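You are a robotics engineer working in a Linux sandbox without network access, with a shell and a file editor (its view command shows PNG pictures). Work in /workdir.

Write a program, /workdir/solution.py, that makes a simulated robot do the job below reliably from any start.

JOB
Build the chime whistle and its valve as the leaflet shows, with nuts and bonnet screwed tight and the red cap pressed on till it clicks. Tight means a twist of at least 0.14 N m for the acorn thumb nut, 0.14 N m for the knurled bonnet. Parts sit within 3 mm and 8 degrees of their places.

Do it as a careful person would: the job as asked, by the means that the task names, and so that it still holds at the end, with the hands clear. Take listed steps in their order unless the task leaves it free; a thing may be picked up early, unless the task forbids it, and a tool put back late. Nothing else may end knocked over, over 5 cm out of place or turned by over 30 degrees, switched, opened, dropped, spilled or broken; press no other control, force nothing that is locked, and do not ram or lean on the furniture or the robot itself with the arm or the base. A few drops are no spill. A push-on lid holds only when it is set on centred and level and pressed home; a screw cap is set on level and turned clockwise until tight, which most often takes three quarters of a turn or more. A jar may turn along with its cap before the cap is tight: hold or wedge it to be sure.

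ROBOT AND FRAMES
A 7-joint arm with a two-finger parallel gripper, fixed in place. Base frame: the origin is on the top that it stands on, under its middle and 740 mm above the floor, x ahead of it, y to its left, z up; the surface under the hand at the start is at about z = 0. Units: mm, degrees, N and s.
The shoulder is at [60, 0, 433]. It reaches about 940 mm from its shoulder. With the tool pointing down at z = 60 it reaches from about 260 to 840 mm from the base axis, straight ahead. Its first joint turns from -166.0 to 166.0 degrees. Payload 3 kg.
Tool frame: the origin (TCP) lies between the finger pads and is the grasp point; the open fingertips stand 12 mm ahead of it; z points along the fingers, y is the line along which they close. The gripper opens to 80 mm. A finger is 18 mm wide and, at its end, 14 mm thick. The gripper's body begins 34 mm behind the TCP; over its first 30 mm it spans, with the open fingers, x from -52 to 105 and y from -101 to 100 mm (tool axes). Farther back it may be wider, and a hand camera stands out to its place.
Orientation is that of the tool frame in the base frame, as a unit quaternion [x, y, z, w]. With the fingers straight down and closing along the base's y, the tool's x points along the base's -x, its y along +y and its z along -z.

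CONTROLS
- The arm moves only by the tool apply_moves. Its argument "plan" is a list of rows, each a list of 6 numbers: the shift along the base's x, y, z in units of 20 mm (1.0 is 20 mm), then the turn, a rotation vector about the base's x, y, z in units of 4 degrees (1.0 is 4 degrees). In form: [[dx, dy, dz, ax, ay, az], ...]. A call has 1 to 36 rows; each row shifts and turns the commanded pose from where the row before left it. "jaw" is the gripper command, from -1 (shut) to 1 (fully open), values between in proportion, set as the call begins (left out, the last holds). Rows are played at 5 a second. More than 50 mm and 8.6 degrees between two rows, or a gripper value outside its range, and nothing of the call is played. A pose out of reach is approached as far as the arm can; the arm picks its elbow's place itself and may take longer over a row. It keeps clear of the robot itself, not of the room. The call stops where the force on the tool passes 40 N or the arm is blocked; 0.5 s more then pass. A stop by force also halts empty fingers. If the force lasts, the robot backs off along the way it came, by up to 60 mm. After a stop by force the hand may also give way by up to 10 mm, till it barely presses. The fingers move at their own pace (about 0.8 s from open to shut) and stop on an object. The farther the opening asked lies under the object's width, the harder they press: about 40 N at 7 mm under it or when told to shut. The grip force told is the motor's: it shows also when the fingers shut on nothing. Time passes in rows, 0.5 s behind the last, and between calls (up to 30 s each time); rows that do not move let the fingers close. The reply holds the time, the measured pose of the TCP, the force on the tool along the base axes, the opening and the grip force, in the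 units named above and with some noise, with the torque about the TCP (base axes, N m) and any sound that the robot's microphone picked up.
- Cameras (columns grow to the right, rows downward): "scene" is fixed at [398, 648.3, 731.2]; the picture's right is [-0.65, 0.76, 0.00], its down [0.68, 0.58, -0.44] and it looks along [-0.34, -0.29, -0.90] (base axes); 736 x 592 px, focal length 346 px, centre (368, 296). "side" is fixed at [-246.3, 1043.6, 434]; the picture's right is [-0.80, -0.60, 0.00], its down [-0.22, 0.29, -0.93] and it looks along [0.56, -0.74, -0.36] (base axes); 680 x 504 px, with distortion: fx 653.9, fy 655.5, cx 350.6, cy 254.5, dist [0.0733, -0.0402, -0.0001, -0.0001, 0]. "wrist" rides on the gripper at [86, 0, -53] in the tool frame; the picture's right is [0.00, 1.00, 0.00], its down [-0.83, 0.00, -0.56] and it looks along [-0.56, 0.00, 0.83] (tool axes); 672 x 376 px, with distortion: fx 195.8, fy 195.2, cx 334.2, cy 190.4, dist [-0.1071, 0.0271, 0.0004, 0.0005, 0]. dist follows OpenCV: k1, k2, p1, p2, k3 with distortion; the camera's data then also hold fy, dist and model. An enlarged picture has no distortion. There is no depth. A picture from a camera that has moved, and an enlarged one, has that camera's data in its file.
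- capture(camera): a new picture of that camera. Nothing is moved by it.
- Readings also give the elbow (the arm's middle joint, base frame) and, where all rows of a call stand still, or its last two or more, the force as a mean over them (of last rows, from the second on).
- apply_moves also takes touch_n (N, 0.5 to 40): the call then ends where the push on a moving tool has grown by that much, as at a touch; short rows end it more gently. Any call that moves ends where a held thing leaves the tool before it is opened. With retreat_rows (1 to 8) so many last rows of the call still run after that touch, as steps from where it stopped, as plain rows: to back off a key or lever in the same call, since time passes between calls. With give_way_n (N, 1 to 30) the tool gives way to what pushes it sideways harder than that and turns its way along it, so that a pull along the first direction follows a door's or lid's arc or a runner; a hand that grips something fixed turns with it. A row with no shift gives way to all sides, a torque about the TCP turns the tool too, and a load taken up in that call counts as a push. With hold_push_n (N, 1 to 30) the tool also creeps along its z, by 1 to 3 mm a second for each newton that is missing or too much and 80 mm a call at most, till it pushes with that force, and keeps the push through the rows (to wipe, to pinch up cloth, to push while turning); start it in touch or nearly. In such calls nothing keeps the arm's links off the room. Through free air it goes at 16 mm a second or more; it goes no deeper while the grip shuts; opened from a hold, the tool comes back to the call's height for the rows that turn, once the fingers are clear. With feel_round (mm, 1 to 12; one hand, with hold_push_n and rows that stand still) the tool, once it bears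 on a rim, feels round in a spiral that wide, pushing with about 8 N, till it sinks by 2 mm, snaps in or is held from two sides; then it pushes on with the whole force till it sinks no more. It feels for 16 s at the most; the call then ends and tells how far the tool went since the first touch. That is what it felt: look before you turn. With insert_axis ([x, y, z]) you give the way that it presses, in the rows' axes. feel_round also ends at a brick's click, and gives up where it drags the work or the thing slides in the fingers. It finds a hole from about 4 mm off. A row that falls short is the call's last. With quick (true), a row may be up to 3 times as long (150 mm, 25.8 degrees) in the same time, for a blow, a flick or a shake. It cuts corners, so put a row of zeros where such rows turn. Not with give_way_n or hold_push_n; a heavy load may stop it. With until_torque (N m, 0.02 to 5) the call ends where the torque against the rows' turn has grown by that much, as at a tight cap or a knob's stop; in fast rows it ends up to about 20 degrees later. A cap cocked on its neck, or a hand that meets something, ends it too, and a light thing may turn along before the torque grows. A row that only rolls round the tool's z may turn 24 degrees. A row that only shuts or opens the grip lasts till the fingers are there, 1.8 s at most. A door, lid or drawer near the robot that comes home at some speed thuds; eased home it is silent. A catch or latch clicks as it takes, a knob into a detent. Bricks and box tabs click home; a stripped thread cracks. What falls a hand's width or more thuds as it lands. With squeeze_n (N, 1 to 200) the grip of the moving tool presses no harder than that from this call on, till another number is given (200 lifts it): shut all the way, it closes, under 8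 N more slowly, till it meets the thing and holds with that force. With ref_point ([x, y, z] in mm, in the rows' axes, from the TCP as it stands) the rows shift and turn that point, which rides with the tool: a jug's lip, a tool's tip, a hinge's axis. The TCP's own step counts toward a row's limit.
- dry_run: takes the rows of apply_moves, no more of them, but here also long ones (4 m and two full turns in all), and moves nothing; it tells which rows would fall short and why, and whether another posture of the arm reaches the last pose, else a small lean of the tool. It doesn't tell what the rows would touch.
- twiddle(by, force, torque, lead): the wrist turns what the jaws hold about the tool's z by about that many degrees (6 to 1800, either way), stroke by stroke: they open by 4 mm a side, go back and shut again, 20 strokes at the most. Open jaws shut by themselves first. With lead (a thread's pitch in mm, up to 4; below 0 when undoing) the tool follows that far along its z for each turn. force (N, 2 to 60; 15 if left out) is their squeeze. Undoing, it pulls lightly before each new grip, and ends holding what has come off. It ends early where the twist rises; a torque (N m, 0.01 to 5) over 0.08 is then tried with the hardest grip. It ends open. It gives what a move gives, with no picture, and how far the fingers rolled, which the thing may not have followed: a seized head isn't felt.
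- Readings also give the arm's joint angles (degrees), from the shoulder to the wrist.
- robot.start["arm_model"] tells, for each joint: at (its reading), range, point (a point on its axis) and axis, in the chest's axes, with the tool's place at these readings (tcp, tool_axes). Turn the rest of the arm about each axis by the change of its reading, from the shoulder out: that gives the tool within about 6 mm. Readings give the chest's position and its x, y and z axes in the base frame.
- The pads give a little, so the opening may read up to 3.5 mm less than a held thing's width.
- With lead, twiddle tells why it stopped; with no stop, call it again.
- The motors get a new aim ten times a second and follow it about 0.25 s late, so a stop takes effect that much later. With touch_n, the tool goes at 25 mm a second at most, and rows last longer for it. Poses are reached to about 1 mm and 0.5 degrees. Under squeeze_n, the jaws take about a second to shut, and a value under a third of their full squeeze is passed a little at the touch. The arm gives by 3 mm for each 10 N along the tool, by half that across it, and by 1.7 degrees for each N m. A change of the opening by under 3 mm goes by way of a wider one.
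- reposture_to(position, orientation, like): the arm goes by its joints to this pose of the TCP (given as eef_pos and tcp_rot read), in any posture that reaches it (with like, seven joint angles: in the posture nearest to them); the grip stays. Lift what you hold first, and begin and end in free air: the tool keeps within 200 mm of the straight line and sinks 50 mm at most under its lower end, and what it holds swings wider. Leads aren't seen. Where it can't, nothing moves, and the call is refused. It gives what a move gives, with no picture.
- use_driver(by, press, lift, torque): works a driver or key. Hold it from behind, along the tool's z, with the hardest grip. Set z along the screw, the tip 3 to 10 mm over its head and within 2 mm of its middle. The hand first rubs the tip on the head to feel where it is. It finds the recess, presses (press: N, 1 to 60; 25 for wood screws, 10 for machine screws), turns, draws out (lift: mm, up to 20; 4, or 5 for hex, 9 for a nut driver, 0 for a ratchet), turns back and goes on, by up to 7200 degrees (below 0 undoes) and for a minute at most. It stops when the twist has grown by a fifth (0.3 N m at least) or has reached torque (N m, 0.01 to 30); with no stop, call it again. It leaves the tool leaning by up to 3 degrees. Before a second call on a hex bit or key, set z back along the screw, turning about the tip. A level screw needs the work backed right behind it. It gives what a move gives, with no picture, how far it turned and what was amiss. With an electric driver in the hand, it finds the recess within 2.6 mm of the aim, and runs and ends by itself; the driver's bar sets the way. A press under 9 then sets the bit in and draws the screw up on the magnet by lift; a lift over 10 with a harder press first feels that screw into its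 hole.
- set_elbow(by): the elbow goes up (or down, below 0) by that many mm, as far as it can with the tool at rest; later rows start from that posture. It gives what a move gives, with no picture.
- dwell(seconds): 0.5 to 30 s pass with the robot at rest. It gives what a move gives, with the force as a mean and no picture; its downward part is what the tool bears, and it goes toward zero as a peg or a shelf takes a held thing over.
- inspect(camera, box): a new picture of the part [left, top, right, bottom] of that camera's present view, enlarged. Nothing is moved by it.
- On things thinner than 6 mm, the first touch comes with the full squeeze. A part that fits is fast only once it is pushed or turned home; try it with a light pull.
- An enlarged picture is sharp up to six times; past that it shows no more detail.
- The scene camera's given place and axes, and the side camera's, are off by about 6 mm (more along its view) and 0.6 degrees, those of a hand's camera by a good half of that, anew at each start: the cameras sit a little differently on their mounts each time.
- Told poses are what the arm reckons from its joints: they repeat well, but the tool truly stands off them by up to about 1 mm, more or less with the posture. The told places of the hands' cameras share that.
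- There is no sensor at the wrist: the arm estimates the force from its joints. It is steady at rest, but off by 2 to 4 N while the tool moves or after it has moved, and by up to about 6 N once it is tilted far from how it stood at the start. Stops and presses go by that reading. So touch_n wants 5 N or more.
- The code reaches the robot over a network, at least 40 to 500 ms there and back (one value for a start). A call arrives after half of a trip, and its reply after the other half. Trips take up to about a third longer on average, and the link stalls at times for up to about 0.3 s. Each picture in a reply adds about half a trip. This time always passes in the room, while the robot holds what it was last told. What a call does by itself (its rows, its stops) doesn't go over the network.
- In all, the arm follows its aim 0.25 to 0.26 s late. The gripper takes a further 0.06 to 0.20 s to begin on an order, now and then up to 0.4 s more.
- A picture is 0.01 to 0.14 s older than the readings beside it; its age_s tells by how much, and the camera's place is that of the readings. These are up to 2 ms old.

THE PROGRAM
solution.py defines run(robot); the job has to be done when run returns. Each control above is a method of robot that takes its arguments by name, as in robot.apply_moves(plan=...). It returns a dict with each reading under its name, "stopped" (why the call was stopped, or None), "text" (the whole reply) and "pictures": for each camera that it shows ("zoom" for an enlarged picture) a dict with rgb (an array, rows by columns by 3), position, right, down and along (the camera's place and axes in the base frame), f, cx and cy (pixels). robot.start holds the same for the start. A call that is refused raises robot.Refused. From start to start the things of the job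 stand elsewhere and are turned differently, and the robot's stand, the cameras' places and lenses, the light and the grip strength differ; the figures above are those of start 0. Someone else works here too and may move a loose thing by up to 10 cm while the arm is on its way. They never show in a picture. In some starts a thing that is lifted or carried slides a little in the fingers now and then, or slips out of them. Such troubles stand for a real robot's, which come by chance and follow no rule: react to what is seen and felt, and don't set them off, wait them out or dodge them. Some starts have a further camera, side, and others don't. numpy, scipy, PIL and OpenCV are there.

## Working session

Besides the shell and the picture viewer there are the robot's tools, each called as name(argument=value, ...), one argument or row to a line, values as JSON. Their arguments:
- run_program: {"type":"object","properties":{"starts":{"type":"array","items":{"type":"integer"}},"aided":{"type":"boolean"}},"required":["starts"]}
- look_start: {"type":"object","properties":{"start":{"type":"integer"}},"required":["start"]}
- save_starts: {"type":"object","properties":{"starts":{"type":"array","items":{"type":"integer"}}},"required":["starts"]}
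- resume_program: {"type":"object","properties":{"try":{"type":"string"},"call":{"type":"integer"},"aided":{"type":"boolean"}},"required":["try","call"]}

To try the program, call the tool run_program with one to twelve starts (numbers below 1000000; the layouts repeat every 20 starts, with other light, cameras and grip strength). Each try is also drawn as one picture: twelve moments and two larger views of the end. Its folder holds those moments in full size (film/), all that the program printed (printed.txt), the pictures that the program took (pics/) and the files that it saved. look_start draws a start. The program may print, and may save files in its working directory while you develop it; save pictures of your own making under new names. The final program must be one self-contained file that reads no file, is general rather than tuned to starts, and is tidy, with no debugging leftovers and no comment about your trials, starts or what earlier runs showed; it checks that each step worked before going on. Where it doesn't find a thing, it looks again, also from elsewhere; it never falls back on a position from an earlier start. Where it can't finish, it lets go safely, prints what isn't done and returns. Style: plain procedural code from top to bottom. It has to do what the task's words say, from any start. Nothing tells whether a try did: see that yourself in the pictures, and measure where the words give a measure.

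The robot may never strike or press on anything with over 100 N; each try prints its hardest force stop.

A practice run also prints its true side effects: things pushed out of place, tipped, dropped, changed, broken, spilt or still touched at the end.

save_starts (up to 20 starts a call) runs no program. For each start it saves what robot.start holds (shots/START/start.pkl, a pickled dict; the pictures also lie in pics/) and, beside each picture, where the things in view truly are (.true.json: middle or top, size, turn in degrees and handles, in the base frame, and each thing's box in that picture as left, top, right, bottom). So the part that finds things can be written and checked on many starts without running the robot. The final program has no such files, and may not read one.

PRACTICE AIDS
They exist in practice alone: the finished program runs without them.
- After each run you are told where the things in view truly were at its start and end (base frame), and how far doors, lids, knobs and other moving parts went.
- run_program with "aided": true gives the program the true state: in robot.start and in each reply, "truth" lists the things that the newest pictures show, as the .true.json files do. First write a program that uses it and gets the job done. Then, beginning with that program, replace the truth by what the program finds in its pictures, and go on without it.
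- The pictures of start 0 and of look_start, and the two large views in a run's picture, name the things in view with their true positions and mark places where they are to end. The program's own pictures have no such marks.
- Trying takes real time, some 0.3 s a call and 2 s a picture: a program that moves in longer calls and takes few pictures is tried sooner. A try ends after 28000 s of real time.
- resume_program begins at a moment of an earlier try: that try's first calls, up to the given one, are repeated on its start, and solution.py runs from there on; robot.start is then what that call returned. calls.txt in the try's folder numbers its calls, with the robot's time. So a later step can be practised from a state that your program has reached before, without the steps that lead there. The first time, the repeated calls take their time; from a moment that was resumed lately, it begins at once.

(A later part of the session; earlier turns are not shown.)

```bash
cd /workdir; cat src/55_survey.py src/60_plan.py
```

```text
# ---------------------------------------------------------------- surveying the table

def look_around(cell, azimuths, reach):
    """Wide pictures from high above the table."""
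    views = []
    for azimuth in sorted(azimuths, reverse=heading(cell['p'] - SHOULDER) > 0):
        p, R = SHOULDER * [1, 1, 0] + turn(2, azimuth) @ [reach, 0, 430], tool_frame(azimuth + 180, 14)
        swing(cell, posture_for(room_of(cell), p, R, cell['joints'])[0])
        views.append(photograph(cell))
    return views


def manifold_points(cell):
    return placed(cell['manifold'], np.vstack([corners(*PLATE), list(STUDS.values())]))


def calibrate(cell):
    """Measures the manifold from several sides, and with it how the camera sits on the hand."""
    pose, room, views = cell['manifold'], room_of(cell), []
    outline_points = np.vstack([manifold_points(cell), placed(pose, [(92, 0, 140)])])
    for side, along in ((90, 0), (180, -70), (180, 70), (270, 0))[::1 if cell['joints'][6] < -45 else -1]:
        R = tool_frame(heading(pose - SHOULDER) + side)
        for z in (205, 245, 290):
            p = placed(pose, [along, 0, z]) + 15 * R[:, 0]
            found = posture_for(room, p, R, cell['joints'])
            if found and hand_clearance(room, p, R, 80) > 22:
                travel(cell, p, R, found[0])
                views.append(look_at(cell, outline_points, 14))
                break
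    fits = [fit_manifold(cell, views, pose + [0, 0, flip], [6, 6, 3, 0.01, 3, 3, 8, 0.4, 0.4, 0.4], [10, 8, 6, 4, 3, 2, 1.5, 1, 0.7, 0.5, 0.4])
            for flip in (0, 180)]
    values, support, _ = max(fits, key=lambda fit: fit[1])
    if support < 0.45:
        raise Trouble('the manifold could not be measured')
    cell['manifold'], cell['error'] = values[:3], values[4:]


def survey_furniture(cell):
    """Finds the manifold, the leaflet, the wall and the boards."""
    views = []
    for azimuths, reach in (((-60, 0, 60), 350), ((-90, -30, 30, 90), 400)):
        views += look_around(cell, azimuths, reach)
        cell['green'] = table_colour(views)
        cell['manifold'] = find_manifold(cell, views, near(SHOULDER, 850), 0.7)
        if cell['manifold'] is not None:
            break
    else:
        raise Trouble('the manifold was not found')
    find_furniture(cell, views)
    calibrate(cell)
    for view in views:
        correct(view, cell['error'])
    if cell['leaflet'] is not None:
        cell['leaflet'] = fit_leaflet(views, cell['leaflet'], [7, 5, 3, 2])
    cell['boards'] = [fit_board(views, board, [8, 8, 3], [8, 5, 3, 2, 1.5]) for board in cell['boards']]
    return views


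def specks(cell, views):
    """A map of where wide pictures show small things of the parts' colours."""
    tint = np.minimum(sum(from_above(cell, views, colour, 15) for colour in COLOURS), 1)
    beside = box_distance(relative(cell['manifold'], np.dstack([MAP, np.zeros(MAP.shape[:2])])), *PLATE) > 12
    return (0.02 + cv2.morphologyEx(tint, cv2.MORPH_TOPHAT, disc(13)) * cv2.erode(cell['table'], disc(7))) * beside


def in_sight(room, spot, eye):
    """Whether neither the furniture nor the robot's own column stands between a spot and the eye."""
    ray = spot + np.linspace(0.12, 0.9, 24)[:, None] * (eye - spot)
    return block_distance(room, ray).min() > 3 and np.linalg.norm((ray - SHOULDER)[:, :2], axis=1).min() > 110


def stand_over(cell, spot, distance):
    """Brings the camera to look aslant at a spot, from a side that it has not yet been seen from."""
    room, ways = room_of(cell), []
    earlier = [eye - spot for target, eye in cell['looks'] if np.linalg.norm(target - spot) < 130]
    for azimuth in heading(spot - SHOULDER) + np.arange(0, 360, 30):
        for slant in (28, 15, 42):
            R, eye = tool_frame(azimuth, 18 - slant), spot + distance * pointing(azimuth, slant)
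            p = eye - R @ cell['mount'][0]
            if in_sight(room, spot, eye) and hand_clearance(room, p, R, 80) > 20:
                found = posture_for(room, p, R, cell['joints'], 0.006)
                if found and found[1] < 12:
                    repeats = sum(3 * np.exp(-angle_between(eye - spot, other) / 25) for other in earlier)
                    ways.append((found[1] + abs(slant - 28) / 12 + repeats, p, R, found[0]))
    for _, p, R, posture in sorted(ways, key=lambda way: way[0])[:4]:
        try:
            travel(cell, p, R, posture, rest=0)
        except NoWay:
            continue
        cell['looks'].append((spot, p + R @ cell['mount'][0]))
        return True
    return False


def merge(cell, part):
    """Enters a newly seen part, unless one that was seen better stands in its place."""
    rivals = [other for other in cell['loose'] if overlap(part, other)]
    if all(other['merit'] < part['merit'] for other in rivals):
        cell['loose'] = [other for other in cell['loose'] if not overlap(part, other)] + [part]


def overlap(part, other):
    cores = [thing['foot'] + np.linspace(0.15, 0.85, 7)[:, None] * SHAPES[thing['name']]['height'] * thing['axis'] for thing in (part, other)]
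    return cdist(*cores).min() < 0.33 * sum(SHAPES[thing['name']]['grips'][0][1] for thing in (part, other)) + 2


def explain(cell, view):
    """Lays a picture out, forgets the parts that have gone from it and strikes out those surely in it."""
    cell['boards'] = [fit_board([view], board, [3, 3, 0.3], [3, 2, 1.5, 1]) for board in cell['boards']]
    flat, kept = flatten(cell, view), []
    for part in cell['loose']:
        seen, filled, _ = coverage(flat, part) if in_picture(view, project(view, middle(part)), -150) else (0, 1, 0)
        if seen < 0.7 or filled > 0.55 * SHAPES[part['name']]['filled']:
            kept += [part]
    cell['loose'], flat['shown'] = kept, flat['known'].copy()
    for part in kept:
        if part['merit'] > SURE and in_picture(view, project(view, middle(part)), -150):
            account_for(flat, part)
    return flat


def examine(cell, box):
    """Looks at a part of the camera's field, and closely at whatever is new there. Gives a map of what was seen."""
    flat = explain(cell, photograph(cell, box))
    for colour in COLOURS:
        for blob in blobs(flat, colour)[:9]:
            if (blob * flat['known']).sum() > 0.5 * blob.sum():
                spots = flat['origin'] + np.argwhere(blob)[::5, ::-1]
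                close = explain(cell, look_at(cell, np.column_stack([spots, np.zeros(len(spots))]), 30))
                for part in parts_in(cell, close):
                    if part['seen'] > 0.6:
                        merge(cell, part)
                    if part['seen'] > 0.85:
                        account_for(flat, part)
    return sample(cv2.blur(flat['shown'], (31, 31)), MAP - flat['origin'])


def missing(cell, names):
    """Whether any part of these names is still to be found. Where one is, doubles become doubtful."""
    known = [part['name'] for part in cell['built'] + [part for part in cell['loose'] if part['merit'] > SURE]]
    spare = {name: known.count(name) - sum(step['name'] == name for step in STEPS) for name in SHAPES}
    if all(spare[name] >= 0 for name in names):
        return False
    for part in cell['loose']:
        if spare[part['name']] > 0:
            part['merit'] = min(part['merit'], SURE)
    return True


def search(cell, names, interest, looks):
    """Looks over the table, where it is of most interest first, until the named parts are accounted for."""
    table = cell['table'] * near(SHOULDER, 900) * ~near(SHOULDER, 110)
    interest, first = interest * table, len(cell['looks'])
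    for _ in range(looks):
        if not missing(cell, names):
            return
        worth = cv2.GaussianBlur(interest, (0, 0), 80 / MAP_STEP) * table
        doubt = 0.6 * worth.max()
        for part in cell['loose']:
            tries = sum(np.linalg.norm(spot - part['foot']) < 60 for spot, _ in cell['looks'][first:])
            worth += (SURE - 0.2 < part['merit'] <= SURE) * doubt * 0.4 ** tries * near(part['foot'], 8)
        spot = np.append(MAP.reshape(-1, 2)[worth.argmax()], 15)
        seen = examine(cell, TILE) if stand_over(cell, spot, 350) else 0
        interest = interest * (1 - 0.9 * seen) * (1 - 0.5 * near(spot, 100))
# ---------------------------------------------------------------- planning grasps

def crowding(clearance):
    return 3 * np.exp(-clearance / 2.5)


def hold_of(name, lean, grip, ahead):
    """A part in the tool frame, gripped at a height up its axis that lies ahead mm in front of the TCP."""
    axis = tool_frame(0, lean)[2]
    return dict(name=name, axis=axis, foot=ahead * UP - grip[0] * axis, width=grip[1], pivot=ahead * UP)


def lean_of(hold):
    return np.degrees(np.arctan2(hold['axis'][0], -hold['axis'][2]))


def fits_hand(hold):
    boxes = hand_model(int(np.ceil(hold['width'])))[0]
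    gaps = box_distance(surface(hold)[:, None], boxes[:, 0], boxes[:, 1]).min(0)
    return gaps[:2].min() > -0.4 and gaps[2:].min() > 1.5


def upright_frame(hold, azimuth):
    """The tool's orientation that makes a held part stand upright, the camera towards azimuth."""
    R = tool_frame(azimuth, lean_of(hold))
    return spin(np.degrees(np.cross(R @ hold['axis'], UP))) @ R


def hidden_by_hand(view, hold, points):
    p, R, _ = view['tool']
    hidden = behind_hand(view, points)
    return hidden if hold is None else hidden | behind_part(SHAPES[hold['name']], p + R @ hold['foot'], R @ hold['axis'], points, view['p'])


def viewpoint(cell, room, hold, R, step, posture):
    """A place near a step's seat from which the wrist camera sees it past the fingers and the held part."""
    tip = placed(cell['manifold'], step['over'])
    around = tip + corners((-7, -7, -min(10, step['bare'])), (7, 7, 0))
    forwards = unit(np.cross(UP, R[:, 1]))
    for up, back in ((22, 0), (22, 18), (38, 0), (25, 40), (50, 20), (30, 65), (60, 45), (25, -30), (50, -40), (80, 0), (90, 50), (90, -50)):
        p = tip + up * UP - back * forwards - R @ hold['foot']
        view = dict(camera_at(cell, p, R), tool=(p, R, hold['width']))
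        if in_picture(view, project(view, around), 25).all() and not hidden_by_hand(view, hold, around).any():
            load = p + surface(hold) @ R.T
            ray = tip + np.arange(25, 120, 6)[:, None] * unit(view['p'] - tip)
            clear = min(hand_clearance(room, p, R, 40), cdist(np.vstack([load[::3], ray]), room[1]).min(), block_distance(room, load).min())
            found = clear > 8 and posture_for(room, p, R, posture, 0.03)
            if found and found[1] < 9:
                return p, found[0]
    return None


def plan_placing(cell, room, hold, step):
    """The best way to bring a held part down on its seat, or None."""
    opening = hold['width'] + 8
    tip = placed(cell['manifold'], step['over'])
    drops = np.arange(0, step['drop'] + 1, 2)
    stud = hold['foot'] + (step['over'][2] - step['home'] - np.add.outer(drops, np.arange(0, 60, 2)))[..., None] * hold['axis']
    palm = hand_model(int(np.ceil(opening)))[0][6:]
    drops = drops[box_distance(stud[:, :, None], palm[:, 0], palm[:, 1]).min((1, 2)) > 3][:6]
    ways = {}
    for k in range(24):
        azimuth = cell['manifold'][2] + 15 * k - 5
        R = upright_frame(hold, azimuth)
        home = tip * [1, 1, 0] + step['home'] * UP - R @ hold['foot']
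        for drop in drops:
            if hand_clearance(room, home + drop * UP, R, opening) > (0.5 if drop == drops[-1] else 2.5):
                clearance = min(hand_clearance(room, home + (drop + up) * UP, R, opening) for up in (0, 15, 35, 60))
                found = clearance > 0.5 and posture_for(room, home + drop * UP, R, cell['joints'])
                if found:
                    cost = found[1] + crowding(clearance) + drop / 40 + tried_before(cell, home, R)
                    ways[k] = dict(cost=cost, azimuth=azimuth, drop=drop, R=R, posture=found[0])
                break
    if 'tight' in step:
        for k, way in ways.items():
            clockwise = next(n for n in range(1, 10) if n == 9 or (k - n) % 24 not in ways)
            way['cost'] += 0.3 * (9 - min(clockwise, (LIMITS[6, 1] - way['posture'][6]) / 15))
    for way in sorted(ways.values(), key=lambda way: way['cost']):
        found = viewpoint(cell, room, hold, way['R'], step, way['posture'])
        if found:
            return dict(way, view=found[0], posture=found[1])
    return None


def tried_before(cell, p, R):
    """A cost for doing again what has not worked."""
    return sum(2.0 for q, S in cell['tried'] if np.linalg.norm(p - q) < 25 and np.trace(R.T @ S) > 2.75)


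def grasps(part):
    """The ways to take hold of a part, the handiest first: cost, key, hold and the tool's orientation."""
    shape, tilt = SHAPES[part['name']], angle_between(part['axis'], UP)
    lying = turn(2, heading(part['axis'])) @ turn(1, tilt)
    leans = [0, 10, -12, 20, -20, 32, -32, 45, 60] if tilt < 8 else [154, 157, 161, 168, 180, -136, -145] if tilt > 160 else range(-72, 130, 8)
    found = []
    for lean in leans:
        frames = lying @ tool_frame(np.arange(0, 360, 15), lean)
        slant, roll = np.degrees(np.arccos(-frames[:, 2, 2].clip(-1, 1))), np.degrees(np.arcsin(np.abs(frames[:, 2, 1]).clip(0, 1)))
        usable = (slant < 66) & (roll < 35)
        for rank, grip in enumerate(shape['grips']):
            for ahead in (0, 3, 6, 8):
                hold = hold_of(part['name'], lean, grip, ahead)
                if usable.any() and fits_hand(hold):
                    cost = abs(lean) / (25 if lean > 0 else 15) + (slant / 35) ** 2 + (roll / 18) ** 2 + 0.4 * rank + (ahead / 7) ** 2
                    cost += 0.15 * abs(lean - 154) * (tilt > 160 and lean > 0)
                    found += [(c, (lean, grip, ahead), hold, R) for c, R in zip(cost[usable], frames[usable])]
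    return sorted(found, key=lambda grasp: grasp[0])


def plan_pick(cell, part, step, pegs=True):
    """The best grasp of a loose part, or None. With a step, the grasp also lets it be put on its seat."""
    room = room_of(cell, part, pegs)
    best, placings = None, {}
    for cost, key, hold, R in grasps(part):
        if best and cost + 1 > best['cost']:
            break
        if key in placings and placings[key] is None:
            continue
        p = part['foot'] - R @ hold['foot']
        way = unit(UP - R[:, 2]) if R[2, 2] > -0.9 else UP
        for spare in (16, 8):
            clearance = hand_clearance(room, p, R, hold['width'] + spare)
            if clearance > 3:
                break
        cost += crowding(clearance) + (16 - spare) / 16 + tried_before(cell, p, R)
        if clearance < 0.6 or (best and cost > best['cost']):
            continue
        low = posture_for(room, p, R, cell['joints'])
        high = low and posture_for(room, p + HOVER * way, R, low[0], 0.03)
        if not high or high[1] > low[1] + 5 or min(hand_clearance(room, p + d * way, R, hold['width'] + spare) for d in (12, 30, HOVER)) < 0.6:
            continue
        ray = np.linspace(middle(part), p + HOVER * way + R @ cell['mount'][0], 16)[2:]
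        cost += low[1] + 2 * ramp(min(cdist(ray, room[1]).min(), block_distance(room, ray).min() + 6), 16, 4)
        if best and cost > best['cost']:
            continue
        if key not in placings:
            placings[key] = plan_placing(cell, room, hold, step) if step else dict(cost=0)
        if placings[key] and (best is None or cost + placings[key]['cost'] < best['cost']):
            best = dict(cost=cost + placings[key]['cost'], hold=hold, key=key, p=p, R=R, way=way, opening=hold['width'] + spare, posture=high[0], room=room)
    return best or (plan_pick(cell, part, step, False) if pegs and ground_under(cell, middle(part)) > 0 else None)


def plan_setting_down(cell, tilt):
    """Where and how to put the held part down on free ground, its axis at tilt from upright; or None."""
    hold, room = cell['held'], room_of(cell)
    spots = MAP[::5, ::5][cv2.erode(cell['table'], disc(49))[::5, ::5] > 0]
    spots = np.array([np.append(spot, ground_under(cell, np.append(spot, 0))) for spot in spots[np.abs(np.linalg.norm(spots - SHOULDER[:2], axis=1) - 470) < 170]])
    free = np.minimum(cdist(spots[:, :2], room[1][::3, :2]).min(1), block_distance(room, spots + 70 * UP) + 60 * (block_distance(room, spots + 70 * UP) > 58))
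    for board in cell['boards']:
        free = np.minimum(free, 2 * np.abs(box_distance(relative(board, spots)[:, :2], *BOARD[:, :2])))
    tool_tilt = min(((lean_of(hold) + side * tilt + 180) % 360 - 180 for side in (1, -1)), key=lambda angle: abs(angle - 12))
    ways = []
    for spot in spots[np.argsort(np.linalg.norm(spots - cell['p'], axis=1) / 8 - np.minimum(free, 110))[:12]]:
        for azimuth in range(0, 360, 30):
            R = tool_frame(azimuth, tool_tilt)
            p = resting(hold['name'], spot, R @ hold['axis'], spot[2])['foot'] - R @ hold['foot']
            fall = next((up for up in range(0, 30, 2) if hand_clearance(room, p + up * UP, R, hold['width'] + 10) > 0.6), None)
            found = fall is not None and posture_for(room, p + fall * UP, R, cell['joints'])
            high = found and posture_for(room, p + (fall + HOVER) * UP, R, found[0], 0.03)
            if high:
                ways.append(dict(cost=found[1] + fall / 2 + tried_before(cell, p, R), p=p + fall * UP, R=R, posture=high[0], spot=spot))
        if len(ways) > 5:
            break
    return min(ways, key=lambda way: way['cost'], default=None)


def swung(p, R, centre, angle):
    """A tool pose turned clockwise about the vertical line through a centre."""
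    return centre + turn(2, -angle) @ (p - centre), turn(2, -angle) @ R


def turning_room(room, p, R, centre, opening, posture, way):
    """How far the hand can turn about a vertical line, clockwise (way 1) or back (-1), and its posture then."""
    for angle in range(5, 330, 5):
        q, S = swung(p, R, centre, way * angle)
        rolled = posture + np.eye(7)[6] * 5 * way
        found = (rolled, 0) if R[2, 2] < -0.9995 else posture_for(room, q, S, rolled, 0.1)
        if (not found or np.abs(found[0] - rolled).max() > 12 or not LIMITS[6, 0] + 8 < found[0][6] < LIMITS[6, 1] - 8
                or hand_clearance(room, q, S, opening) < 2):
            break
        posture = found[0]
    return angle - 5, posture


def plan_strokes(cell, step):
    """The hand's pose at the start of the longest screwing stroke that there is room for, or None."""
    room, opening, best = room_of(cell), SHAPES[step['name']]['grips'][0][1] + 7, None
    for tilt in (0, -8, -13, -18, 15, 30):
        for height in step['grip']:
            centre = placed(cell['manifold'], step['over'] * [1, 1, 0] + (step['tight'] + height) * UP)
            for azimuth in (heading(centre - SHOULDER) + 180, cell['manifold'][2], cell['manifold'][2] + 180):
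                R = tool_frame(azimuth, tilt)
                p = centre - 6 * UP - 6 * R[:, 2]
                found = hand_clearance(room, p, R, opening) > 2 and posture_for(room, p, R, cell['joints'])
                if found:
                    ahead, (back, posture) = turning_room(room, p, R, centre, opening, found[0], 1)[0], turning_room(room, p, R, centre, opening, found[0], -1)
                    worth = (ahead + back) * (1 - abs(tilt) / 80) * (1 - (height - step['grip'][0]) / 50)
                    if best is None or worth > best['worth']:
                        best = dict(worth=worth, span=ahead + back, pose=swung(p, R, centre, -back), centre=centre, posture=posture, opening=opening)
                    if best['span'] > 240:
                        return best
        if best and best['span'] > 90:
            break
    return best
```

```bash
cd /workdir; cat src/65_take.py src/70_fit.py
```

```text
# ---------------------------------------------------------------- taking a part

def rise(cell, height=120):
    """Lifts the hand straight up, slowly at first, until nothing of it hangs below height."""
    up = max(height - lowest(cell, cell['p'], cell['R']), 25)
    slide(cell, cell['p'] + 20 * UP, cell['R'], speed=50, rest=0)
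    slide(cell, cell['p'] + (up - 20) * UP, rest=2)


def look_for(cell, name, spot):
    """Searches for a part that is not where it was: first round a spot, then all over the table."""
    away = np.linalg.norm(MAP - spot[:2], axis=2)
    search(cell, [name], np.exp(-(away / 120) ** 2) + 0.15 * np.exp(-away / 250), 4)
    if missing(cell, [name]) and not any(part['name'] == name and part['merit'] > SURE - 0.15 for part in cell['loose']):
        rise(cell, 250)
        search(cell, [name], specks(cell, look_around(cell, (-70, 0, 70), 350)) + 0.1 * np.exp(-away / 250), 9)


def confirm(cell, part):
    """Looks closely at a loose part. Gives it as it is seen now, or None if it is not there."""
    cell['loose'] = [other for other in cell['loose'] if other is not part]
    flat = explain(cell, look_at(cell, surface(part), 20))
    expected = settle(cell, flat, part['name'], part['axis'], middle(part) * [1, 1, 0], (3, 2, 1.3, 0.8, 0.5, 0.4))
    if expected['likeness'] > SURE + 0.15 and expected['seen'] > 0.15:
        found = [dict(expected, merit=expected['likeness'])]
    else:
        found = [new for new in parts_in(cell, flat) if new['seen'] > 0.6]
        found += [dict(expected, merit=expected['likeness'] - 0.05)] * (int(expected['likeness'] > SURE - 0.1 and expected['seen'] > 0.15))
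    for new in found:
        merge(cell, new)
    same = [new for new in cell['loose'] if any(new is other for other in found) and new['name'] == part['name'] and new['merit'] > SURE - 0.15]
    return min(same, key=lambda new: np.linalg.norm(middle(new) - middle(part)), default=None)


def approach(cell, part, step):
    """Brings the hand over a part and checks that it is as expected. Gives the part and its grasp."""
    for _ in range(4):
        plan = plan_pick(cell, part, step)
        if plan is None:
            return part, None
        try:
            travel(cell, plan['p'] + HOVER * plan['way'], plan['R'], plan['posture'], opening=plan['opening'])
        except NoWay:
            cell['tried'].append((plan['p'], plan['R']))
            continue
        seen = confirm(cell, part)
        if seen is None:
            cell['tried'].append((plan['p'], plan['R']))
            cell['lost'] = part['name'], middle(part)
            raise Trouble(f"the {part['name']} is not where it was")
        R = spin(np.degrees(np.cross(part['axis'], seen['axis']))) @ plan['R']
        p = seen['foot'] - R @ plan['hold']['foot']
        alike = angle_between(part['axis'], seen['axis']) < 9 and np.linalg.norm(p - plan['p']) < 9
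        if alike and hand_clearance(room_of(cell, seen, False), p, R, plan['opening']) > 0:
            return seen, dict(plan, p=p, R=R)
        part = seen
    raise Trouble(f"the {part['name']} could not be approached")


def fit_held(view, hold, spans):
    """Fits the held part to a picture, in the tool frame."""
    p, R, _ = view['tool']
    part, support = fit_part([view], dict(hold, foot=p + R @ hold['foot'], axis=R @ hold['axis']), [2, 0.4, 2, 0.2, 2, 0.2], spans, R)
    return dict(hold, foot=(part['foot'] - p) @ R, axis=part['axis'] @ R, support=support)


def take(cell, part, plan):
    """Grips a part, notes how it looks in the fingers, and lifts it."""
    cell['tried'].append((plan['p'], plan['R']))
    go(cell, plan['p'] + 16 * plan['way'], plan['R'], rest=0)
    slide(cell, plan['p'], speed=25, rest=2, touch_n=10)
    short = np.linalg.norm(cell['p'] - plan['p'])
    if short < 2.5:
        set_jaws(cell, 0)
    cell['loose'] = [other for other in cell['loose'] if other is not part]
    if short >= 2.5 or not -3.5 < cell['opening'] - plan['hold']['width'] < 1.5:
        set_jaws(cell, plan['opening'])
        slide(cell, cell['p'] + 50 * plan['way'])
        cell['lost'] = part['name'], middle(part)
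        raise Trouble(f"the {part['name']} was not gripped")
    hold = dict(plan['hold'], foot=(part['foot'] - cell['p']) @ cell['R'], axis=part['axis'] @ cell['R'], gap=cell['opening'])
    view = look_at(cell, surface(part), 9)
    hold['look'] = fit_held(view, hold, FINE_SPANS)
    # The camera tells a sideways offset well, and one across its line of sight only for a leaning part.
    offset = middle(hold['look']) - middle(hold)
    across = unit(np.cross([0, 1, 0], middle(hold) - cell['mount'][0]))
    if hold['look']['support'] > 0.4:
        hold['foot'] = hold['foot'] + offset * [0, 1, 0] + across * np.dot(across, offset) * (abs(np.dot(across, hold['axis'])) < 0.5)
    cell['held'] = hold
    go(cell, plan['p'] + HOVER * plan['way'], rest=0)


def check_hold(cell):
    """Looks whether the held part has slid in the fingers, and allows for it. Tells by how many mm."""
    hold = cell['held']
    before, view = hold['look'], look_at(cell, carried(cell, cell['p'], cell['R']), 9)
    now = fit_held(view, before, FINE_SPANS)
    if now['support'] < 0.8 * before['support']:
        p, R, _ = view['tool']
        for pitch in (0, -12, 12, -28, 28):
            guess = dict(before, foot=hold['pivot'] + turn(1, pitch) @ (before['foot'] - hold['pivot']), axis=turn(1, pitch) @ before['axis'])
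            shift = best_shift(view, *outline(SHAPES[hold['name']], p + R @ guess['foot'], R @ guess['axis'], view['p']), 8) @ R
            for way in (hold['axis'], np.cross([0, 1, 0], hold['axis'])):
                across = unit(np.cross([0, 1, 0], middle(hold) - cell['mount'][0]))
                slid = way * np.dot(shift, across) / np.copysign(max(abs(np.dot(way, across)), 0.4), np.dot(way, across))
                other = fit_held(view, dict(guess, foot=guess['foot'] + slid), (2.5, 2) + FINE_SPANS)
                now = other if other['support'] > now['support'] + 0.05 else now
    if now['support'] < 0.55 * before['support']:
        hold['unsure'] = True
        raise Trouble(f"the {hold['name']} has shifted in the fingers")
    slid = np.abs(surface(now) - surface(before)).max()
    if slid > 0.8:
        hold.update(foot=hold['foot'] + now['foot'] - before['foot'], axis=unit(hold['axis'] + now['axis'] - before['axis']), look=now)
    return slid


def let_go(cell, spare=8):
    hold, cell['held'] = cell['held'], None
    set_jaws(cell, max(hold['width'], cell['opening']) + spare)


def set_down(cell, tilt):
    """Puts the held part down on free ground and finds out how it has come to rest."""
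    name, plan = cell['held']['name'], plan_setting_down(cell, tilt)
    if plan is None:
        raise NoWay(f'no room to put the {name} down')
    cell['tried'].append((plan['p'], plan['R']))
    travel(cell, plan['p'] + HOVER * UP, plan['R'], plan['posture'], rest=0)
    go(cell, plan['p'] + 15 * UP, plan['R'], rest=0)
    slide(cell, plan['p'], speed=25, touch_n=8)
    let_go(cell, 10)
    rise(cell)
    cell['lost'] = name, plan['spot']


def lay_aside(cell, part):
    """Moves a part to free ground; one that stands on its head is laid on its side. Tells whether it could."""
    part, plan = approach(cell, part, None)
    if plan is not None:
        take(cell, part, plan)
        tilt = angle_between(part['axis'], UP)
        set_down(cell, 90 if tilt > 160 else tilt)
    return plan is not None


def hemmed_in(cell, part):
    """Whether a part close to the manifold would be out of the hand's reach by the time that its turn comes."""
    due = max(k for k, step in enumerate(STEPS) if step['name'] == part['name'])
    if len(cell['built']) >= min(due, 9) or part['merit'] <= SURE or box_distance(relative(cell['manifold'], middle(part)), *BAR) > 170:
        return False
    if 'hemmed in' not in part:
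        upright = part['axis'][2] > 0.99
        built = [dict(name=step['name'], axis=UP, foot=step['over'] * [1, 1, 0] + [0, side * upright, step['home']]) for step in STEPS[:due] for side in (-4, 4)]
        loose = [other for other in cell['loose'] if any(step['name'] == other['name'] for step in STEPS[due:])]
        part['hemmed in'] = plan_pick(dict(cell, built=built, loose=loose), part, None if upright else STEPS[due]) is None
    return part['hemmed in']


def fetch(cell, step):
    """Takes a step's part so that it can be put on, or else moves a part that is badly placed."""
    name = step['name']
    for part in cell['loose']:
        if hemmed_in(cell, part) and lay_aside(cell, part):
            return
    candidates = [part for part in cell['loose'] if part['name'] == name]
    if not candidates:
        cell['lost'] = name, placed(cell['manifold'], np.zeros(3))
        raise Trouble(f'the {name} is not in sight')
    candidates.sort(key=lambda part: min(part['merit'], SURE + 0.1) + 0.1 * part['axis'][2] - np.linalg.norm(part['foot'] - cell['p']) / 1e4)
    for part in [other for other in candidates[::-1] if other['merit'] > SURE] or candidates[-1:]:
        part, plan = approach(cell, part, step)
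        if plan is not None:
            return take(cell, part, plan)
    nearby = sorted(cell['loose'], key=lambda other: np.linalg.norm(middle(other) - middle(part)))
    if not any(lay_aside(cell, other) for other in nearby[:4] if np.linalg.norm(middle(other) - middle(part)) < 130):
        raise Trouble(f'the {name} cannot be taken')
# ---------------------------------------------------------------- putting a part on

def refit_manifold(cell, view, pose, spans):
    keep = lambda view, points: ~hidden_by_hand(view, cell['held'], points)
    values, support, _ = fit_manifold(cell, [view], pose, [4, 4, 2, 0.01] + [0.001] * 6, spans, keep)
    return values[:3], support


def track_manifold(cell):
    """Measures the manifold's place anew, and searches for it if it has gone. Tells by how many mm it has moved."""
    before = manifold_points(cell)
    pose, support = refit_manifold(cell, look_at(cell, before, 15), cell['manifold'], [3, 2, 1.5, 1, 0.7, 0.5, 0.4])
    for _ in range(4):
        if support > 0.5:
            cell['manifold'] = pose
            return np.linalg.norm(manifold_points(cell) - before, axis=1).max()
        rise(cell, 200)
        if stand_over(cell, placed(cell['manifold'], 60 * UP), 400):
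            found = find_manifold(cell, [photograph(cell)], near(cell['manifold'], 160), 0.4)
            view = look_at(cell, before, 110)
            starts = [cell['manifold']] + ([] if found is None else [found, found + [0, 0, 180]])
            pose, support = max((refit_manifold(cell, view, start, [10, 8, 6, 4, 3, 2, 1.5, 1, 0.7]) for start in starts), key=lambda fit: fit[1])
            before = before + 1000 * UP * (support > 0.5)
    raise Trouble('the manifold was not found again')


def find_tip(cell, shape, foot, low, high):
    """Where the axis of something upright on the manifold is, going by its edges between two heights."""
    foot = placed(cell['manifold'], foot)
    view = look_at(cell, foot * [1, 1, 0] + np.array([low * UP, high * UP]), shape['radius'] + 8)
    keep = lambda view, points: (points[:, 2] > low) & (points[:, 2] < high + 1) & ~hidden_by_hand(view, cell['held'], points)
    model = part_model(shape, lambda values: (foot + np.append(values, 0), UP), 0.5)
    fits = [fit_edges([view], model, np.zeros(2), [1.5, 1.5], FINE_SPANS, keep)]
    if shape['colour'] == 'steel' and 'kind' in shape:
        fits += [fit_edges([view], model, 2 * way, [1.5, 1.5], FINE_SPANS[1:], keep) for way in CIRCLE[::3]]
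    values, support, _ = max(fits, key=lambda fit: fit[1] - 0.01 * np.linalg.norm(fit[0]))
    return (foot + np.append(values, 0)) * [1, 1, 0], support


def bring(cell, step):
    """Carries the held part to its seat and measures both. Gives the plan, with the seat's place."""
    for _ in range(4):
        room = room_of(cell)
        plan = plan_placing(cell, room, cell['held'], step)
        high = plan and raised(cell, room, plan['view'], plan['R'], plan['posture'], 170)
        if not high:
            cell['held']['unsure'] = True
            raise Trouble(f"the {step['name']} cannot be put on as it is held")
        plan['home'] = placed(cell['manifold'], step['over']) * [1, 1, 0] + step['home'] * UP - plan['R'] @ cell['held']['foot']
        cell['tried'].append((plan['home'], plan['R']))
        try:
            travel(cell, high[0], plan['R'], high[1])
        except NoWay:
            continue
        if track_manifold(cell) > 5:
            continue
        go(cell, plan['view'], plan['R'], rest=2)
        if check_hold(cell) > 4:
            continue
        plan['tip'], support = find_tip(cell, *step['onto'], step['over'][2] - step['bare'], step['over'][2])
        if support > 0.3:
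            return plan
    raise Trouble(f"the seat of the {step['name']} could not be measured")


def lower_onto(cell, step, plan):
    """Lowers the held part onto its seat; where it lands on the rim, lifts it and feels for the hole."""
    hold = cell['held']
    R = upright_frame(hold, plan['azimuth'])
    first, last = plan['tip'] - R @ hold['foot'], placed(cell['manifold'], step['over']) * [1, 1, 0] - R @ hold['foot']
    last = last if step['name'] in ('plunger', 'bonnet') else first
    goal = step['home'] + plan['drop'] - (3 if step['drop'] == 0 and step['name'] != 'plunger' else 0)
    go(cell, first + max(step['over'][2] + 12, (cell['p'] - first)[2]) * UP, R, rest=0)
    offset, around = np.zeros(3), [size * np.append(way, 0) for size, ways in ((1.4, CIRCLE[:18:3]), (2.8, CIRCLE[::2])) for way in ways]
    for attempt in range(14):
        go(cell, first + offset + (step['entry'] + 4) * UP, R, speed=90, rest=2)
        before = cell['p'] - cell['aim'][0]
        reply = slide(cell, first + offset + max(goal, step['entry'] - 7) * UP, speed=25, rest=0, touch_n=12) if last is not first else None
        if not (reply and reply['stopped']):
            slide(cell, last + offset + goal * UP, speed=25, touch_n=12)
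        if (cell['p'] - first)[2] < step['inside']:
            return
        pushed = (cell['p'] - first - offset - before) * [1, 1, 0]
        offset = offset + 0.9 * unit(pushed) if np.linalg.norm(pushed) > 0.3 and attempt % 3 < 2 else around.pop(0)
    raise Trouble(f"the {step['name']} does not go on")


def seated(cell, step, height):
    """Looks whether a step's part sits on its seat, with its foot at about that height."""
    part = dict(name=step['name'], axis=UP, foot=placed(cell['manifold'], step['over'] * [1, 1, 0] + height * UP))
    others = [(SHAPES[other['name']], placed(cell['manifold'], other['foot'])) for other in cell['built'] if other['step'] != step['title']]
    others = [(shape, foot) for shape, foot in others + [(FITTINGS[3][0], placed(cell['manifold'], FITTINGS[3][1]))]
              if np.linalg.norm((foot - part['foot'])[:2]) > 5 or foot[2] + shape['height'] < height + SHAPES[part['name']]['height'] - 3]

    def keep(view, points):
        return ~np.any([behind_part(shape, foot, UP, points, view['p']) for shape, foot in others], 0)
    for attempt in range(3):
        if attempt == 0 or stand_over(cell, middle(part), 190):
            view = look_at(cell, surface(part), 12)
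            fits = [fit_part([view], dict(part, foot=part['foot'] + up * UP), [0.8, 0.8, 1.5, 1, 1, 0.01], FINE_SPANS, keep=keep) for up in (0, 2.5, -2.5)]
            found, support = max(fits, key=lambda fit: fit[1])
            if support > 0.5 * SHAPES[part['name']]['crisp'] and abs(found['foot'][2] - height) < 4:
                return True
    return False


def enter_built(cell, step, height):
    cell['built'] = [part for part in cell['built'] if part['step'] != step['title']]
    cell['built'].append(dict(step=step['title'], name=step['name'], axis=UP, foot=step['over'] * [1, 1, 0] + height * UP))


def put_on(cell, step):
    """Puts the held part on its seat, lets go and sees that it has stayed there."""
    plan = bring(cell, step)
    lower_onto(cell, step, plan)
    if 'tight' in step:
        start_thread(cell, step)
    spot = cell['p']
    let_go(cell)
    rise(cell, max(step['over'][2], step['home'] + SHAPES[step['name']]['height']) + 20)
    if not seated(cell, step, step['home']):
        cell['lost'] = step['name'], spot
        raise Trouble(f"the {step['name']} is not on its seat")
    enter_built(cell, step, step['home'])
```

```bash
cd /workdir; cat src/80_screw.py src/90_run.py src/47_parts.py
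```

```text
# ---------------------------------------------------------------- screwing and pressing

def sweep(cell, centre, angle, sink=0.0, rate=24, **options):
    """Turns the hand clockwise about the vertical line through a centre. Tells how far it went."""
    p, R = cell['aim']
    count = int(np.ceil(abs(angle) / min(rate, 24 if R[2, 2] < -0.9995 and np.linalg.norm((p - centre)[:2]) < 0.01 else 8)))
    places = [swung(p, R, centre, angle * share)[0] - sink * share * UP for share in np.linspace(0, 1, count + 1)]
    twist = R[:, 2] if R[2, 2] < -0.9995 else -UP
    rows = [np.append(shift / 20, twist * angle / count / 4).tolist() for shift in np.diff(places, axis=0)]
    reply = send(cell, 'apply_moves', plan=[[0.0] * 6] * ('jaw' in options) + rows, **options)
    turned = -spin_of(cell['R'] @ swung(p, R, centre, angle / 2)[1].T)[2] + angle / 2
    q, S = swung(p, R, centre, turned if reply['stopped'] else angle)
    cell['aim'] = q - sink * UP * (not reply['stopped']), S
    return turned, reply['stopped']


def start_thread(cell, step):
    """Gives the held part its first turn on the thread, pressing lightly."""
    p, R = cell['p'] - 1.2 * UP, upright_frame(cell['held'], heading(np.cross(UP, cell['R'][:, 1])))
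    centre = p + R @ cell['held']['foot']
    slide(cell, p, R, rest=0)
    angle = turning_room(room_of(cell), p, R, centre, cell['held']['width'] + 8, cell['joints'], 1)[0]
    if angle > 0:
        sweep(cell, centre, min(angle, 200 if R[2, 2] < -0.95 else 90), rate=8 if R[2, 2] < -0.95 else 4)


def tighten(cell, step):
    """Screws a started nut or bonnet down, stroke by stroke, until it is tight."""
    width = SHAPES[step['name']]['grips'][0][1]
    built = cell['built'].pop()
    try:
        plan = plan_strokes(cell, step)
    finally:
        cell['built'].append(built)
    if plan is None or plan['span'] < 20:
        raise Trouble(f"there is no room to turn the {step['name']}")
    (p, R), centre, span = plan['pose'], plan['centre'], plan['span']
    travel(cell, p + 50 * UP, R, posture_for(room_of(cell), p + 50 * UP, R, plan['posture'], 0.1)[0], opening=plan['opening'] + 6)
    if track_manifold(cell) > 3:
        raise Trouble('the manifold has moved')
    shift = placed(cell['manifold'], step['over']) * [1, 1, 0] - centre * [1, 1, 0]
    p, centre = p + shift, centre + shift
    go(cell, p + 28 * UP, R, rest=0, jaw=plan['opening'] / 40 - 1)
    go(cell, p, speed=25, touch_n=10)
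    total, stiff = 0.0, 0
    while stiff < 3 and total < 11 * 360:
        turned, stopped = sweep(cell, centre, min(span, 60 if stiff else span), span / 360 * (not stiff), 8 if stiff else 24,
                                jaw=-1, squeeze_n=SQUEEZE[step['name']], until_torque=0.33 if stiff == 2 else 0.2)
        if not -3.5 < cell['opening'] - width < 2.5:
            cell['lost'] = cell['built'].pop()['name'], centre
            raise Trouble(f"the {step['name']} is not between the fingers")
        total += turned
        stiff = stiff + 1 if stiff == 2 or stopped and (stiff == 0 or turned < 45) else 0
        sweep(cell, centre, -turned if stopped else -min(span, round(turned / 5) * 5), cell['aim'][0][2] - p[2], jaw=plan['opening'] / 40 - 1, squeeze_n=200)
        go(cell, p, R, rest=0) if np.linalg.norm(cell['p'] - p) > 1.5 or np.trace(R.T @ cell['R']) < 2.998 else cell.update(aim=(p, R))
    rise(cell, 180)
    if not seated(cell, step, step['tight']):
        cell['lost'] = cell['built'].pop()['name'], centre
        raise Trouble(f"the {step['name']} is not down on its seat")
    enter_built(cell, step, step['tight'])


def press_home(cell, step):
    """Presses the cap down with the shut fingertips until it clicks."""
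    room, ways = room_of(cell), []
    top = placed(cell['manifold'], step['over']) * [1, 1, 0] + (step['home'] + SHAPES['cap']['height'] + 12) * UP
    for azimuth in range(0, 360, 20):
        found = posture_for(room, top + 30 * UP, tool_frame(azimuth), cell['joints'], 0.01)
        if found and hand_clearance(room_of(dict(cell, built=cell['built'][:-1])), top - 8 * UP, tool_frame(azimuth), 6) > 0:
            ways.append((found[1], azimuth, found[0]))
    if not ways:
        raise Trouble('there is no room to press the cap')
    _, azimuth, posture = min(ways)
    travel(cell, top + 30 * UP, tool_frame(azimuth), posture, opening=0)
    if track_manifold(cell) > 3:
        raise Trouble('the manifold has moved')
    for force in (25, 36):
        go(cell, top + 10 * UP, rest=2)
        slide(cell, top - 28 * UP, speed=12, touch_n=force)
        if cell['clicked']:
            break
    rise(cell, 170)
    if not seated(cell, step, step['home']):
        cell['lost'] = cell['built'].pop()['name'], top
        raise Trouble('the cap is not on its stem')
    if not cell['clicked']:
        raise Trouble('the cap has not clicked')
# ---------------------------------------------------------------- the job

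def recover(cell, step):
    """Gets the hand clear after a setback, and finds a part that has gone astray."""
    if cell['held'] is None and 1.5 < cell['opening'] < 45 and cell['gripping']:
        set_jaws(cell, cell['opening'] + 7, squeeze_n=200)
    if lowest(cell, cell['p'], cell['R']) < 160:
        rise(cell, 170)
    hold = cell['held']
    if hold is not None and (hold.get('unsure') or hold['name'] != step['name']):
        hold['unsure'] = True
        set_down(cell, 0 if abs(lean_of(hold)) < 35 else SHAPES[hold['name']]['rest'])
    if cell['lost'] is not None:
        (name, spot), cell['lost'] = cell['lost'], None
        set_jaws(cell, 80)
        at_seat = name == step['name'] and np.linalg.norm((spot - placed(cell['manifold'], step['over']))[:2]) < 25
        if at_seat and stand_over(cell, placed(cell['manifold'], step['over']), 260):
            track_manifold(cell)
            if any(seated(cell, step, step[height]) for height in ('home', 'tight') if height in step):
                return enter_built(cell, step, step['home'])
        look_for(cell, name, spot)


def carry_out(cell, step):
    """Does one step of the leaflet, trying again after a setback."""
    cell['tried'], cell['clicked'] = [], False
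    for attempt in range(20):
        try:
            if attempt:
                recover(cell, step)
            if not any(part['step'] == step['title'] for part in cell['built']):
                if cell['held'] is None:
                    fetch(cell, step)
                if cell['held'] is None:
                    continue
                put_on(cell, step)
            if 'tight' in step:
                tighten(cell, step)
            if step['name'] == 'cap':
                press_home(cell, step)
            return
        except Trouble as trouble:
            print(f"{step['title']}: {trouble}")
    raise Trouble(f"the {step['title']} could not be fitted")


def stand_clear(cell):
    """Puts down whatever is still held and leaves the hand open, well above the work."""
    for _ in range(3):
        try:
            if cell['held'] is None and cell['gripping']:
                set_jaws(cell, cell['opening'] + 7, squeeze_n=200)
            rise(cell, 200)
            if cell['held'] is not None:
                cell['held']['unsure'] = True
                set_down(cell, 0 if abs(lean_of(cell['held'])) < 35 else SHAPES[cell['held']['name']]['rest'])
            return set_jaws(cell, 80)
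        except Trouble as trouble:
            print(f'While standing clear: {trouble}')


def new_cell(robot):
    """All that the program knows about the robot and its surroundings."""
    cell = dict(robot=robot, error=np.zeros(6), manifold=None, wall=None, leaflet=None, boards=[],
                loose=[], built=[], held=None, lost=None, looks=[], tried=[], clicked=False)
    note(cell, robot.start)
    view = cell['lens'] = as_view(robot.start['pictures']['wrist'])
    cell['mount'] = (view['told_p'] - cell['p']) @ cell['R'], view['told_R'] @ cell['R']
    return cell


def run(robot):
    cell, steps = new_cell(robot), list(STEPS)
    try:
        views = survey_furniture(cell)
        search(cell, list(SHAPES), specks(cell, views), 10)
        while steps:
            carry_out(cell, steps[0])
            print(f"{steps.pop(0)['title']}: done")
    except Trouble as trouble:
        print(f"Stopping: {trouble}. Not done: {', '.join(step['title'] for step in steps)}.")
    stand_clear(cell)
# ---------------------------------------------------------------- finding the parts

def ground_under(cell, point):
    on_board = any(np.all(np.abs(relative(board, point)[:2]) < BOARD[1, :2]) for board in cell['boards'])
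    return BOARD[1, 2] if on_board else 0.0


def resting(name, spot, axis, ground):
    """A part with its middle over a spot and its lowest point on the ground."""
    shape = SHAPES[name]
    lowest_point = (shape['profile'][:, 1] * axis[2] - shape['profile'][:, 0] * np.hypot(*axis[:2])).min()
    return dict(name=name, axis=axis, foot=np.append(spot[:2] - axis[:2] * shape['height'] / 2, ground - lowest_point))


def can_rest(cell, part, ground):
    """Whether a part's middle is over a board, if it is on one, or else the part is clear of the boards."""
    points = surface(part) if ground == 0 else middle(part)[None] * [1, 1, 0] + 5 * UP
    inside = -min([box_distance(relative(board, points), BOARD[0] - 99 * UP, BOARD[1] + 99 * UP * (ground > 0)).min()
                   for board in cell['boards']], default=99)
    return inside < 2 if ground == 0 else inside > -1


def stances(shape):
    """The directions that the axis of a part at rest can have."""
    axes = [UP] + list(pointing(np.arange(0, 360, 15), shape['rest']))
    return axes + [-UP] * (shape['kind'] in ('chamber', 'bell', 'bonnet', 'cap'))


def bodies(part):
    """The convex pieces of a part, as points."""
    frame = frame_about(part['axis'])
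    return [part['foot'] + ring @ frame.T for ring in SHAPES[part['name']]['rings']]


def free_ground(cell, view):
    """A mask of the pixels that show neither the hand nor any of the big things."""
    mask = uncovered(view).copy()
    big = [box_edges(STAND[0] - 8, STAND[1] + 8, 40)[0]]
    if cell['leaflet'] is not None:
        sheet = box_edges(LEAFLET[0] - [5, 8, 5], LEAFLET[1] + 8, 40)[0] @ turn(1, LEAFLET_LEAN).T
        big.append(placed(cell['leaflet'], np.vstack([sheet, corners(*EASEL) * [1, 1, 0]])))
    pieces = [corners(low - 2, high + 2) for low, high in (PLATE, BAR + [(0, 0, 0), (32, 0, 0)])]
    pieces += [foot + ring * [1.3, 1.3, 1.02] for shape, foot in FITTINGS for ring in shape['rings']]
    pieces += [body + 2 * unit(body - middle(part)) for part in cell['built'] for body in bodies(part)]
    for body in big + [placed(cell['manifold'], piece) for piece in pieces]:
        paint(view, mask, body, 0)
    return mask


def flatten(cell, view):
    """What a picture shows, laid out on the table top at one millimetre a pixel."""
    height, width = view['rgb'].shape[:2]
    rim = at_height(view, np.array([(0, 0), (width, 0), (0, height), (width, height)]), 0)[:, :2]
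    centre = at_height(view, np.array([width, height]) / 2, 0)[:2]
    origin, end = np.maximum(rim.min(0), centre - 380) - 70, np.minimum(rim.max(0), centre + 380) + 70
    x, y = np.meshgrid(*[np.arange(a, b) for a, b in zip(origin, end)])
    pixels = project(view, np.dstack([x, y, 0 * x]))
    known = (sample(free_ground(cell, view), pixels) > 0.99) & (sample(cell['table'], (np.dstack([x, y]) - MAP[0, 0]) / MAP_STEP) > 0.5)
    flat = dict(view=view, origin=origin, known=known.astype(np.float32))
    for colour, (least, most) in COLOURS.items():
        mask = sample(colours(cell, view)[colour], pixels)
        stretch = (mask > 0.2) | (colour != 'brass') & ~in_picture(view, pixels, 1)
        expanse = cv2.morphologyEx(stretch.astype(np.uint8), cv2.MORPH_OPEN, disc(most))
        mask *= 1 - cv2.dilate(expanse * in_picture(view, pixels, 1), disc(9))
        flat[colour] = cv2.morphologyEx(mask * known, cv2.MORPH_CLOSE, disc(least + 2))
    flat['steel'] *= 1 - cv2.dilate(np.maximum(flat['brass'], flat['red']), disc(5))
    return flat


def silhouette(flat, part):
    """The patch of table that a part hides, as a small mask and the place of its corner."""
    eye = flat['view']['p']
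    shadows = [eye[:2] + (body - eye)[:, :2] * eye[2] / (eye[2] - body[:, 2:]) - flat['origin'] for body in bodies(part)]
    corner = np.floor(np.vstack(shadows).min(0)).astype(int) - 5
    mask = np.zeros((np.vstack(shadows).max(0).astype(int) - corner + 7)[::-1].clip(1, 400), np.float32)
    for shadow in shadows:
        cv2.fillConvexPoly(mask, cv2.convexHull(np.rint((shadow - corner) * 8).astype(np.int32)), 1, cv2.LINE_8, 3)
    return mask, corner


def window(image, corner, size):
    """A piece of an image, with zeros where it reaches beyond the image."""
    return cv2.warpAffine(image, np.array([[1, 0, -corner[0]], [0, 1, -corner[1]]], float), (int(size[1]), int(size[0])))


def coverage(flat, part):
    """How much of a part's outline is in sight, is filled by its colour, and is overrun by it."""
    mask, corner = silhouette(flat, part)
    colour, known = (window(flat[key], corner, mask.shape) for key in (SHAPES[part['name']]['colour'], 'known'))
    rim = (cv2.dilate(mask, np.ones((7, 7))) - cv2.dilate(mask, np.ones((3, 3)))) * known
    seen = (mask * known).sum()
    return seen / mask.sum(), (mask * known * colour).sum() / (seen + 1), (rim * colour).sum() / (rim.sum() + 1)


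def match_outline(cell, flat, colour, name, axis, spot, reach):
    """Shifts a part by up to reach mm to where its outline covers most of a colour."""
    part = resting(name, spot, axis, ground_under(cell, spot))
    mask, corner = silhouette(flat, part)
    gains = cv2.matchTemplate(window(colour, corner - reach, np.add(mask.shape, 2 * reach)), mask, cv2.TM_CCORR)
    shift = np.array(np.unravel_index(gains.argmax(), gains.shape)[::-1]) - reach
    return gains.max(), spot + np.append(shift, 0) * (1 - middle(part)[2] / flat['view']['p'][2])


def fit_resting(views, name, spot, axis, ground, spans):
    """Fits the place of a part at rest, and the direction of one that lies on its side."""
    def pose_of(values):
        part = resting(name, spot + np.append(values[:2], 0), pointing(heading(axis) + values[2], angle_between(axis, UP) + values[3]), ground)
        return part['foot'], part['axis']
    prior = [3, 3, 10, SHAPES[name]['sway']] if abs(axis[2]) < 0.99 else [3, 3, 0.01, 0.01]
    values, support, _ = fit_edges(views, part_model(SHAPES[name], pose_of), np.zeros(4), prior, spans)
    foot, axis = pose_of(values)
    return dict(name=name, foot=foot, axis=axis), support


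def settle(cell, flat, name, axis, spot, spans=(2, 1.3, 0.8, 0.5, 0.4)):
    """Fits a resting part to a picture's edges; its merit tells how well it explains the picture."""
    best, first = dict(merit=-1), ground_under(cell, spot)
    ray = middle(resting(name, spot, axis, first)) - flat['view']['p']
    for ground in {ground_under(cell, spot + 9 * np.append(way, 0)) for way in CIRCLE[::3]}:
        part, support = fit_resting([flat['view']], name, spot + ray * (ground - first) / ray[2], axis, ground, spans)
        seen, filled, overrun = coverage(flat, part)
        merit = min(support / SHAPES[name]['crisp'], max(support, 0.7)) * min(1, filled / SHAPES[name]['filled']) * (1 - overrun)
        merit *= (1 if can_rest(cell, part, ground) else 0.75) * (1 if axis[2] > 0.99 else 0.92)
        if merit * min(1, seen + 0.15) > best['merit']:
            best = dict(part, merit=merit * min(1, seen + 0.15), likeness=merit, seen=seen)
    return best


def identify(cell, flat, colour, blob):
    """The part that best explains a patch of one colour."""
    rows, columns = np.nonzero(blob)
    gains, eye = {}, flat['view']['p']
    centre = np.append(flat['origin'] + [columns.mean(), rows.mean()], 0)
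    reach, guesses = int(min(max(np.ptp(rows), np.ptp(columns)) / 2, 45)) + 6, []
    for name, shape in SHAPES.items():
        if shape['colour'] == colour:
            gains[name] = (flat[colour] - 0.45 * shape['filled']) * flat['known']
            for axis in stances(shape):
                spot = centre + (eye - centre) * middle(resting(name, centre, axis, ground_under(cell, centre)))[2] / eye[2]
                score, spot = match_outline(cell, flat, gains[name], name, axis, spot * [1, 1, 0], reach)
                guesses.append((score * (1.1 if axis[2] > 0.99 else 1), spot, name, axis))
    guesses.sort(key=lambda guess: -guess[0])
    tried, best = [], dict(merit=0)
    for score, spot, name, axis in guesses:
        sure = best['merit'] > SURE + 0.1
        if len(tried) >= (8 if sure else 14) or score < (0.7 if sure else 0.3) * guesses[0][0]:
            break
        if all(name != other or np.dot(axis, way) < 0.8 for other, way in tried):
            tried.append((name, axis))
            part = settle(cell, flat, name, axis, match_outline(cell, flat, gains[name], name, axis, spot, 6)[1])
            best = max(best, part, key=lambda found: found['merit'])
    return best


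def blobs(flat, colour):
    """The patches of one colour that nothing accounts for yet, the largest first."""
    mask = cv2.morphologyEx((flat[colour] * flat['known'] > 0.4).astype(np.uint8), cv2.MORPH_OPEN, disc(COLOURS[colour][0]))
    _, labels, stats, _ = cv2.connectedComponentsWithStats(mask)
    return [labels == k for k in 1 + np.argsort(-stats[1:, 4]) if stats[k, 4] > (30 if colour == 'steel' else 100)]


def account_for(flat, part):
    mask, corner = silhouette(flat, part)
    flat['known'] *= 1 - window(cv2.dilate(mask, np.ones((7, 7))), -corner, flat['known'].shape)


def parts_in(cell, flat):
    """The parts in a picture that nothing accounts for yet."""
    found = []
    for colour in COLOURS:
        for blob in blobs(flat, colour)[:8]:
            for _ in range(4):
                rest = [piece for piece in blobs(flat, colour) if (piece & blob).any()]
                part = identify(cell, flat, colour, rest[0]) if rest else dict(merit=0)
                if part['merit'] < DOUBTFUL:
                    break
                found.append(part)
                account_for(flat, part)
    return found
```

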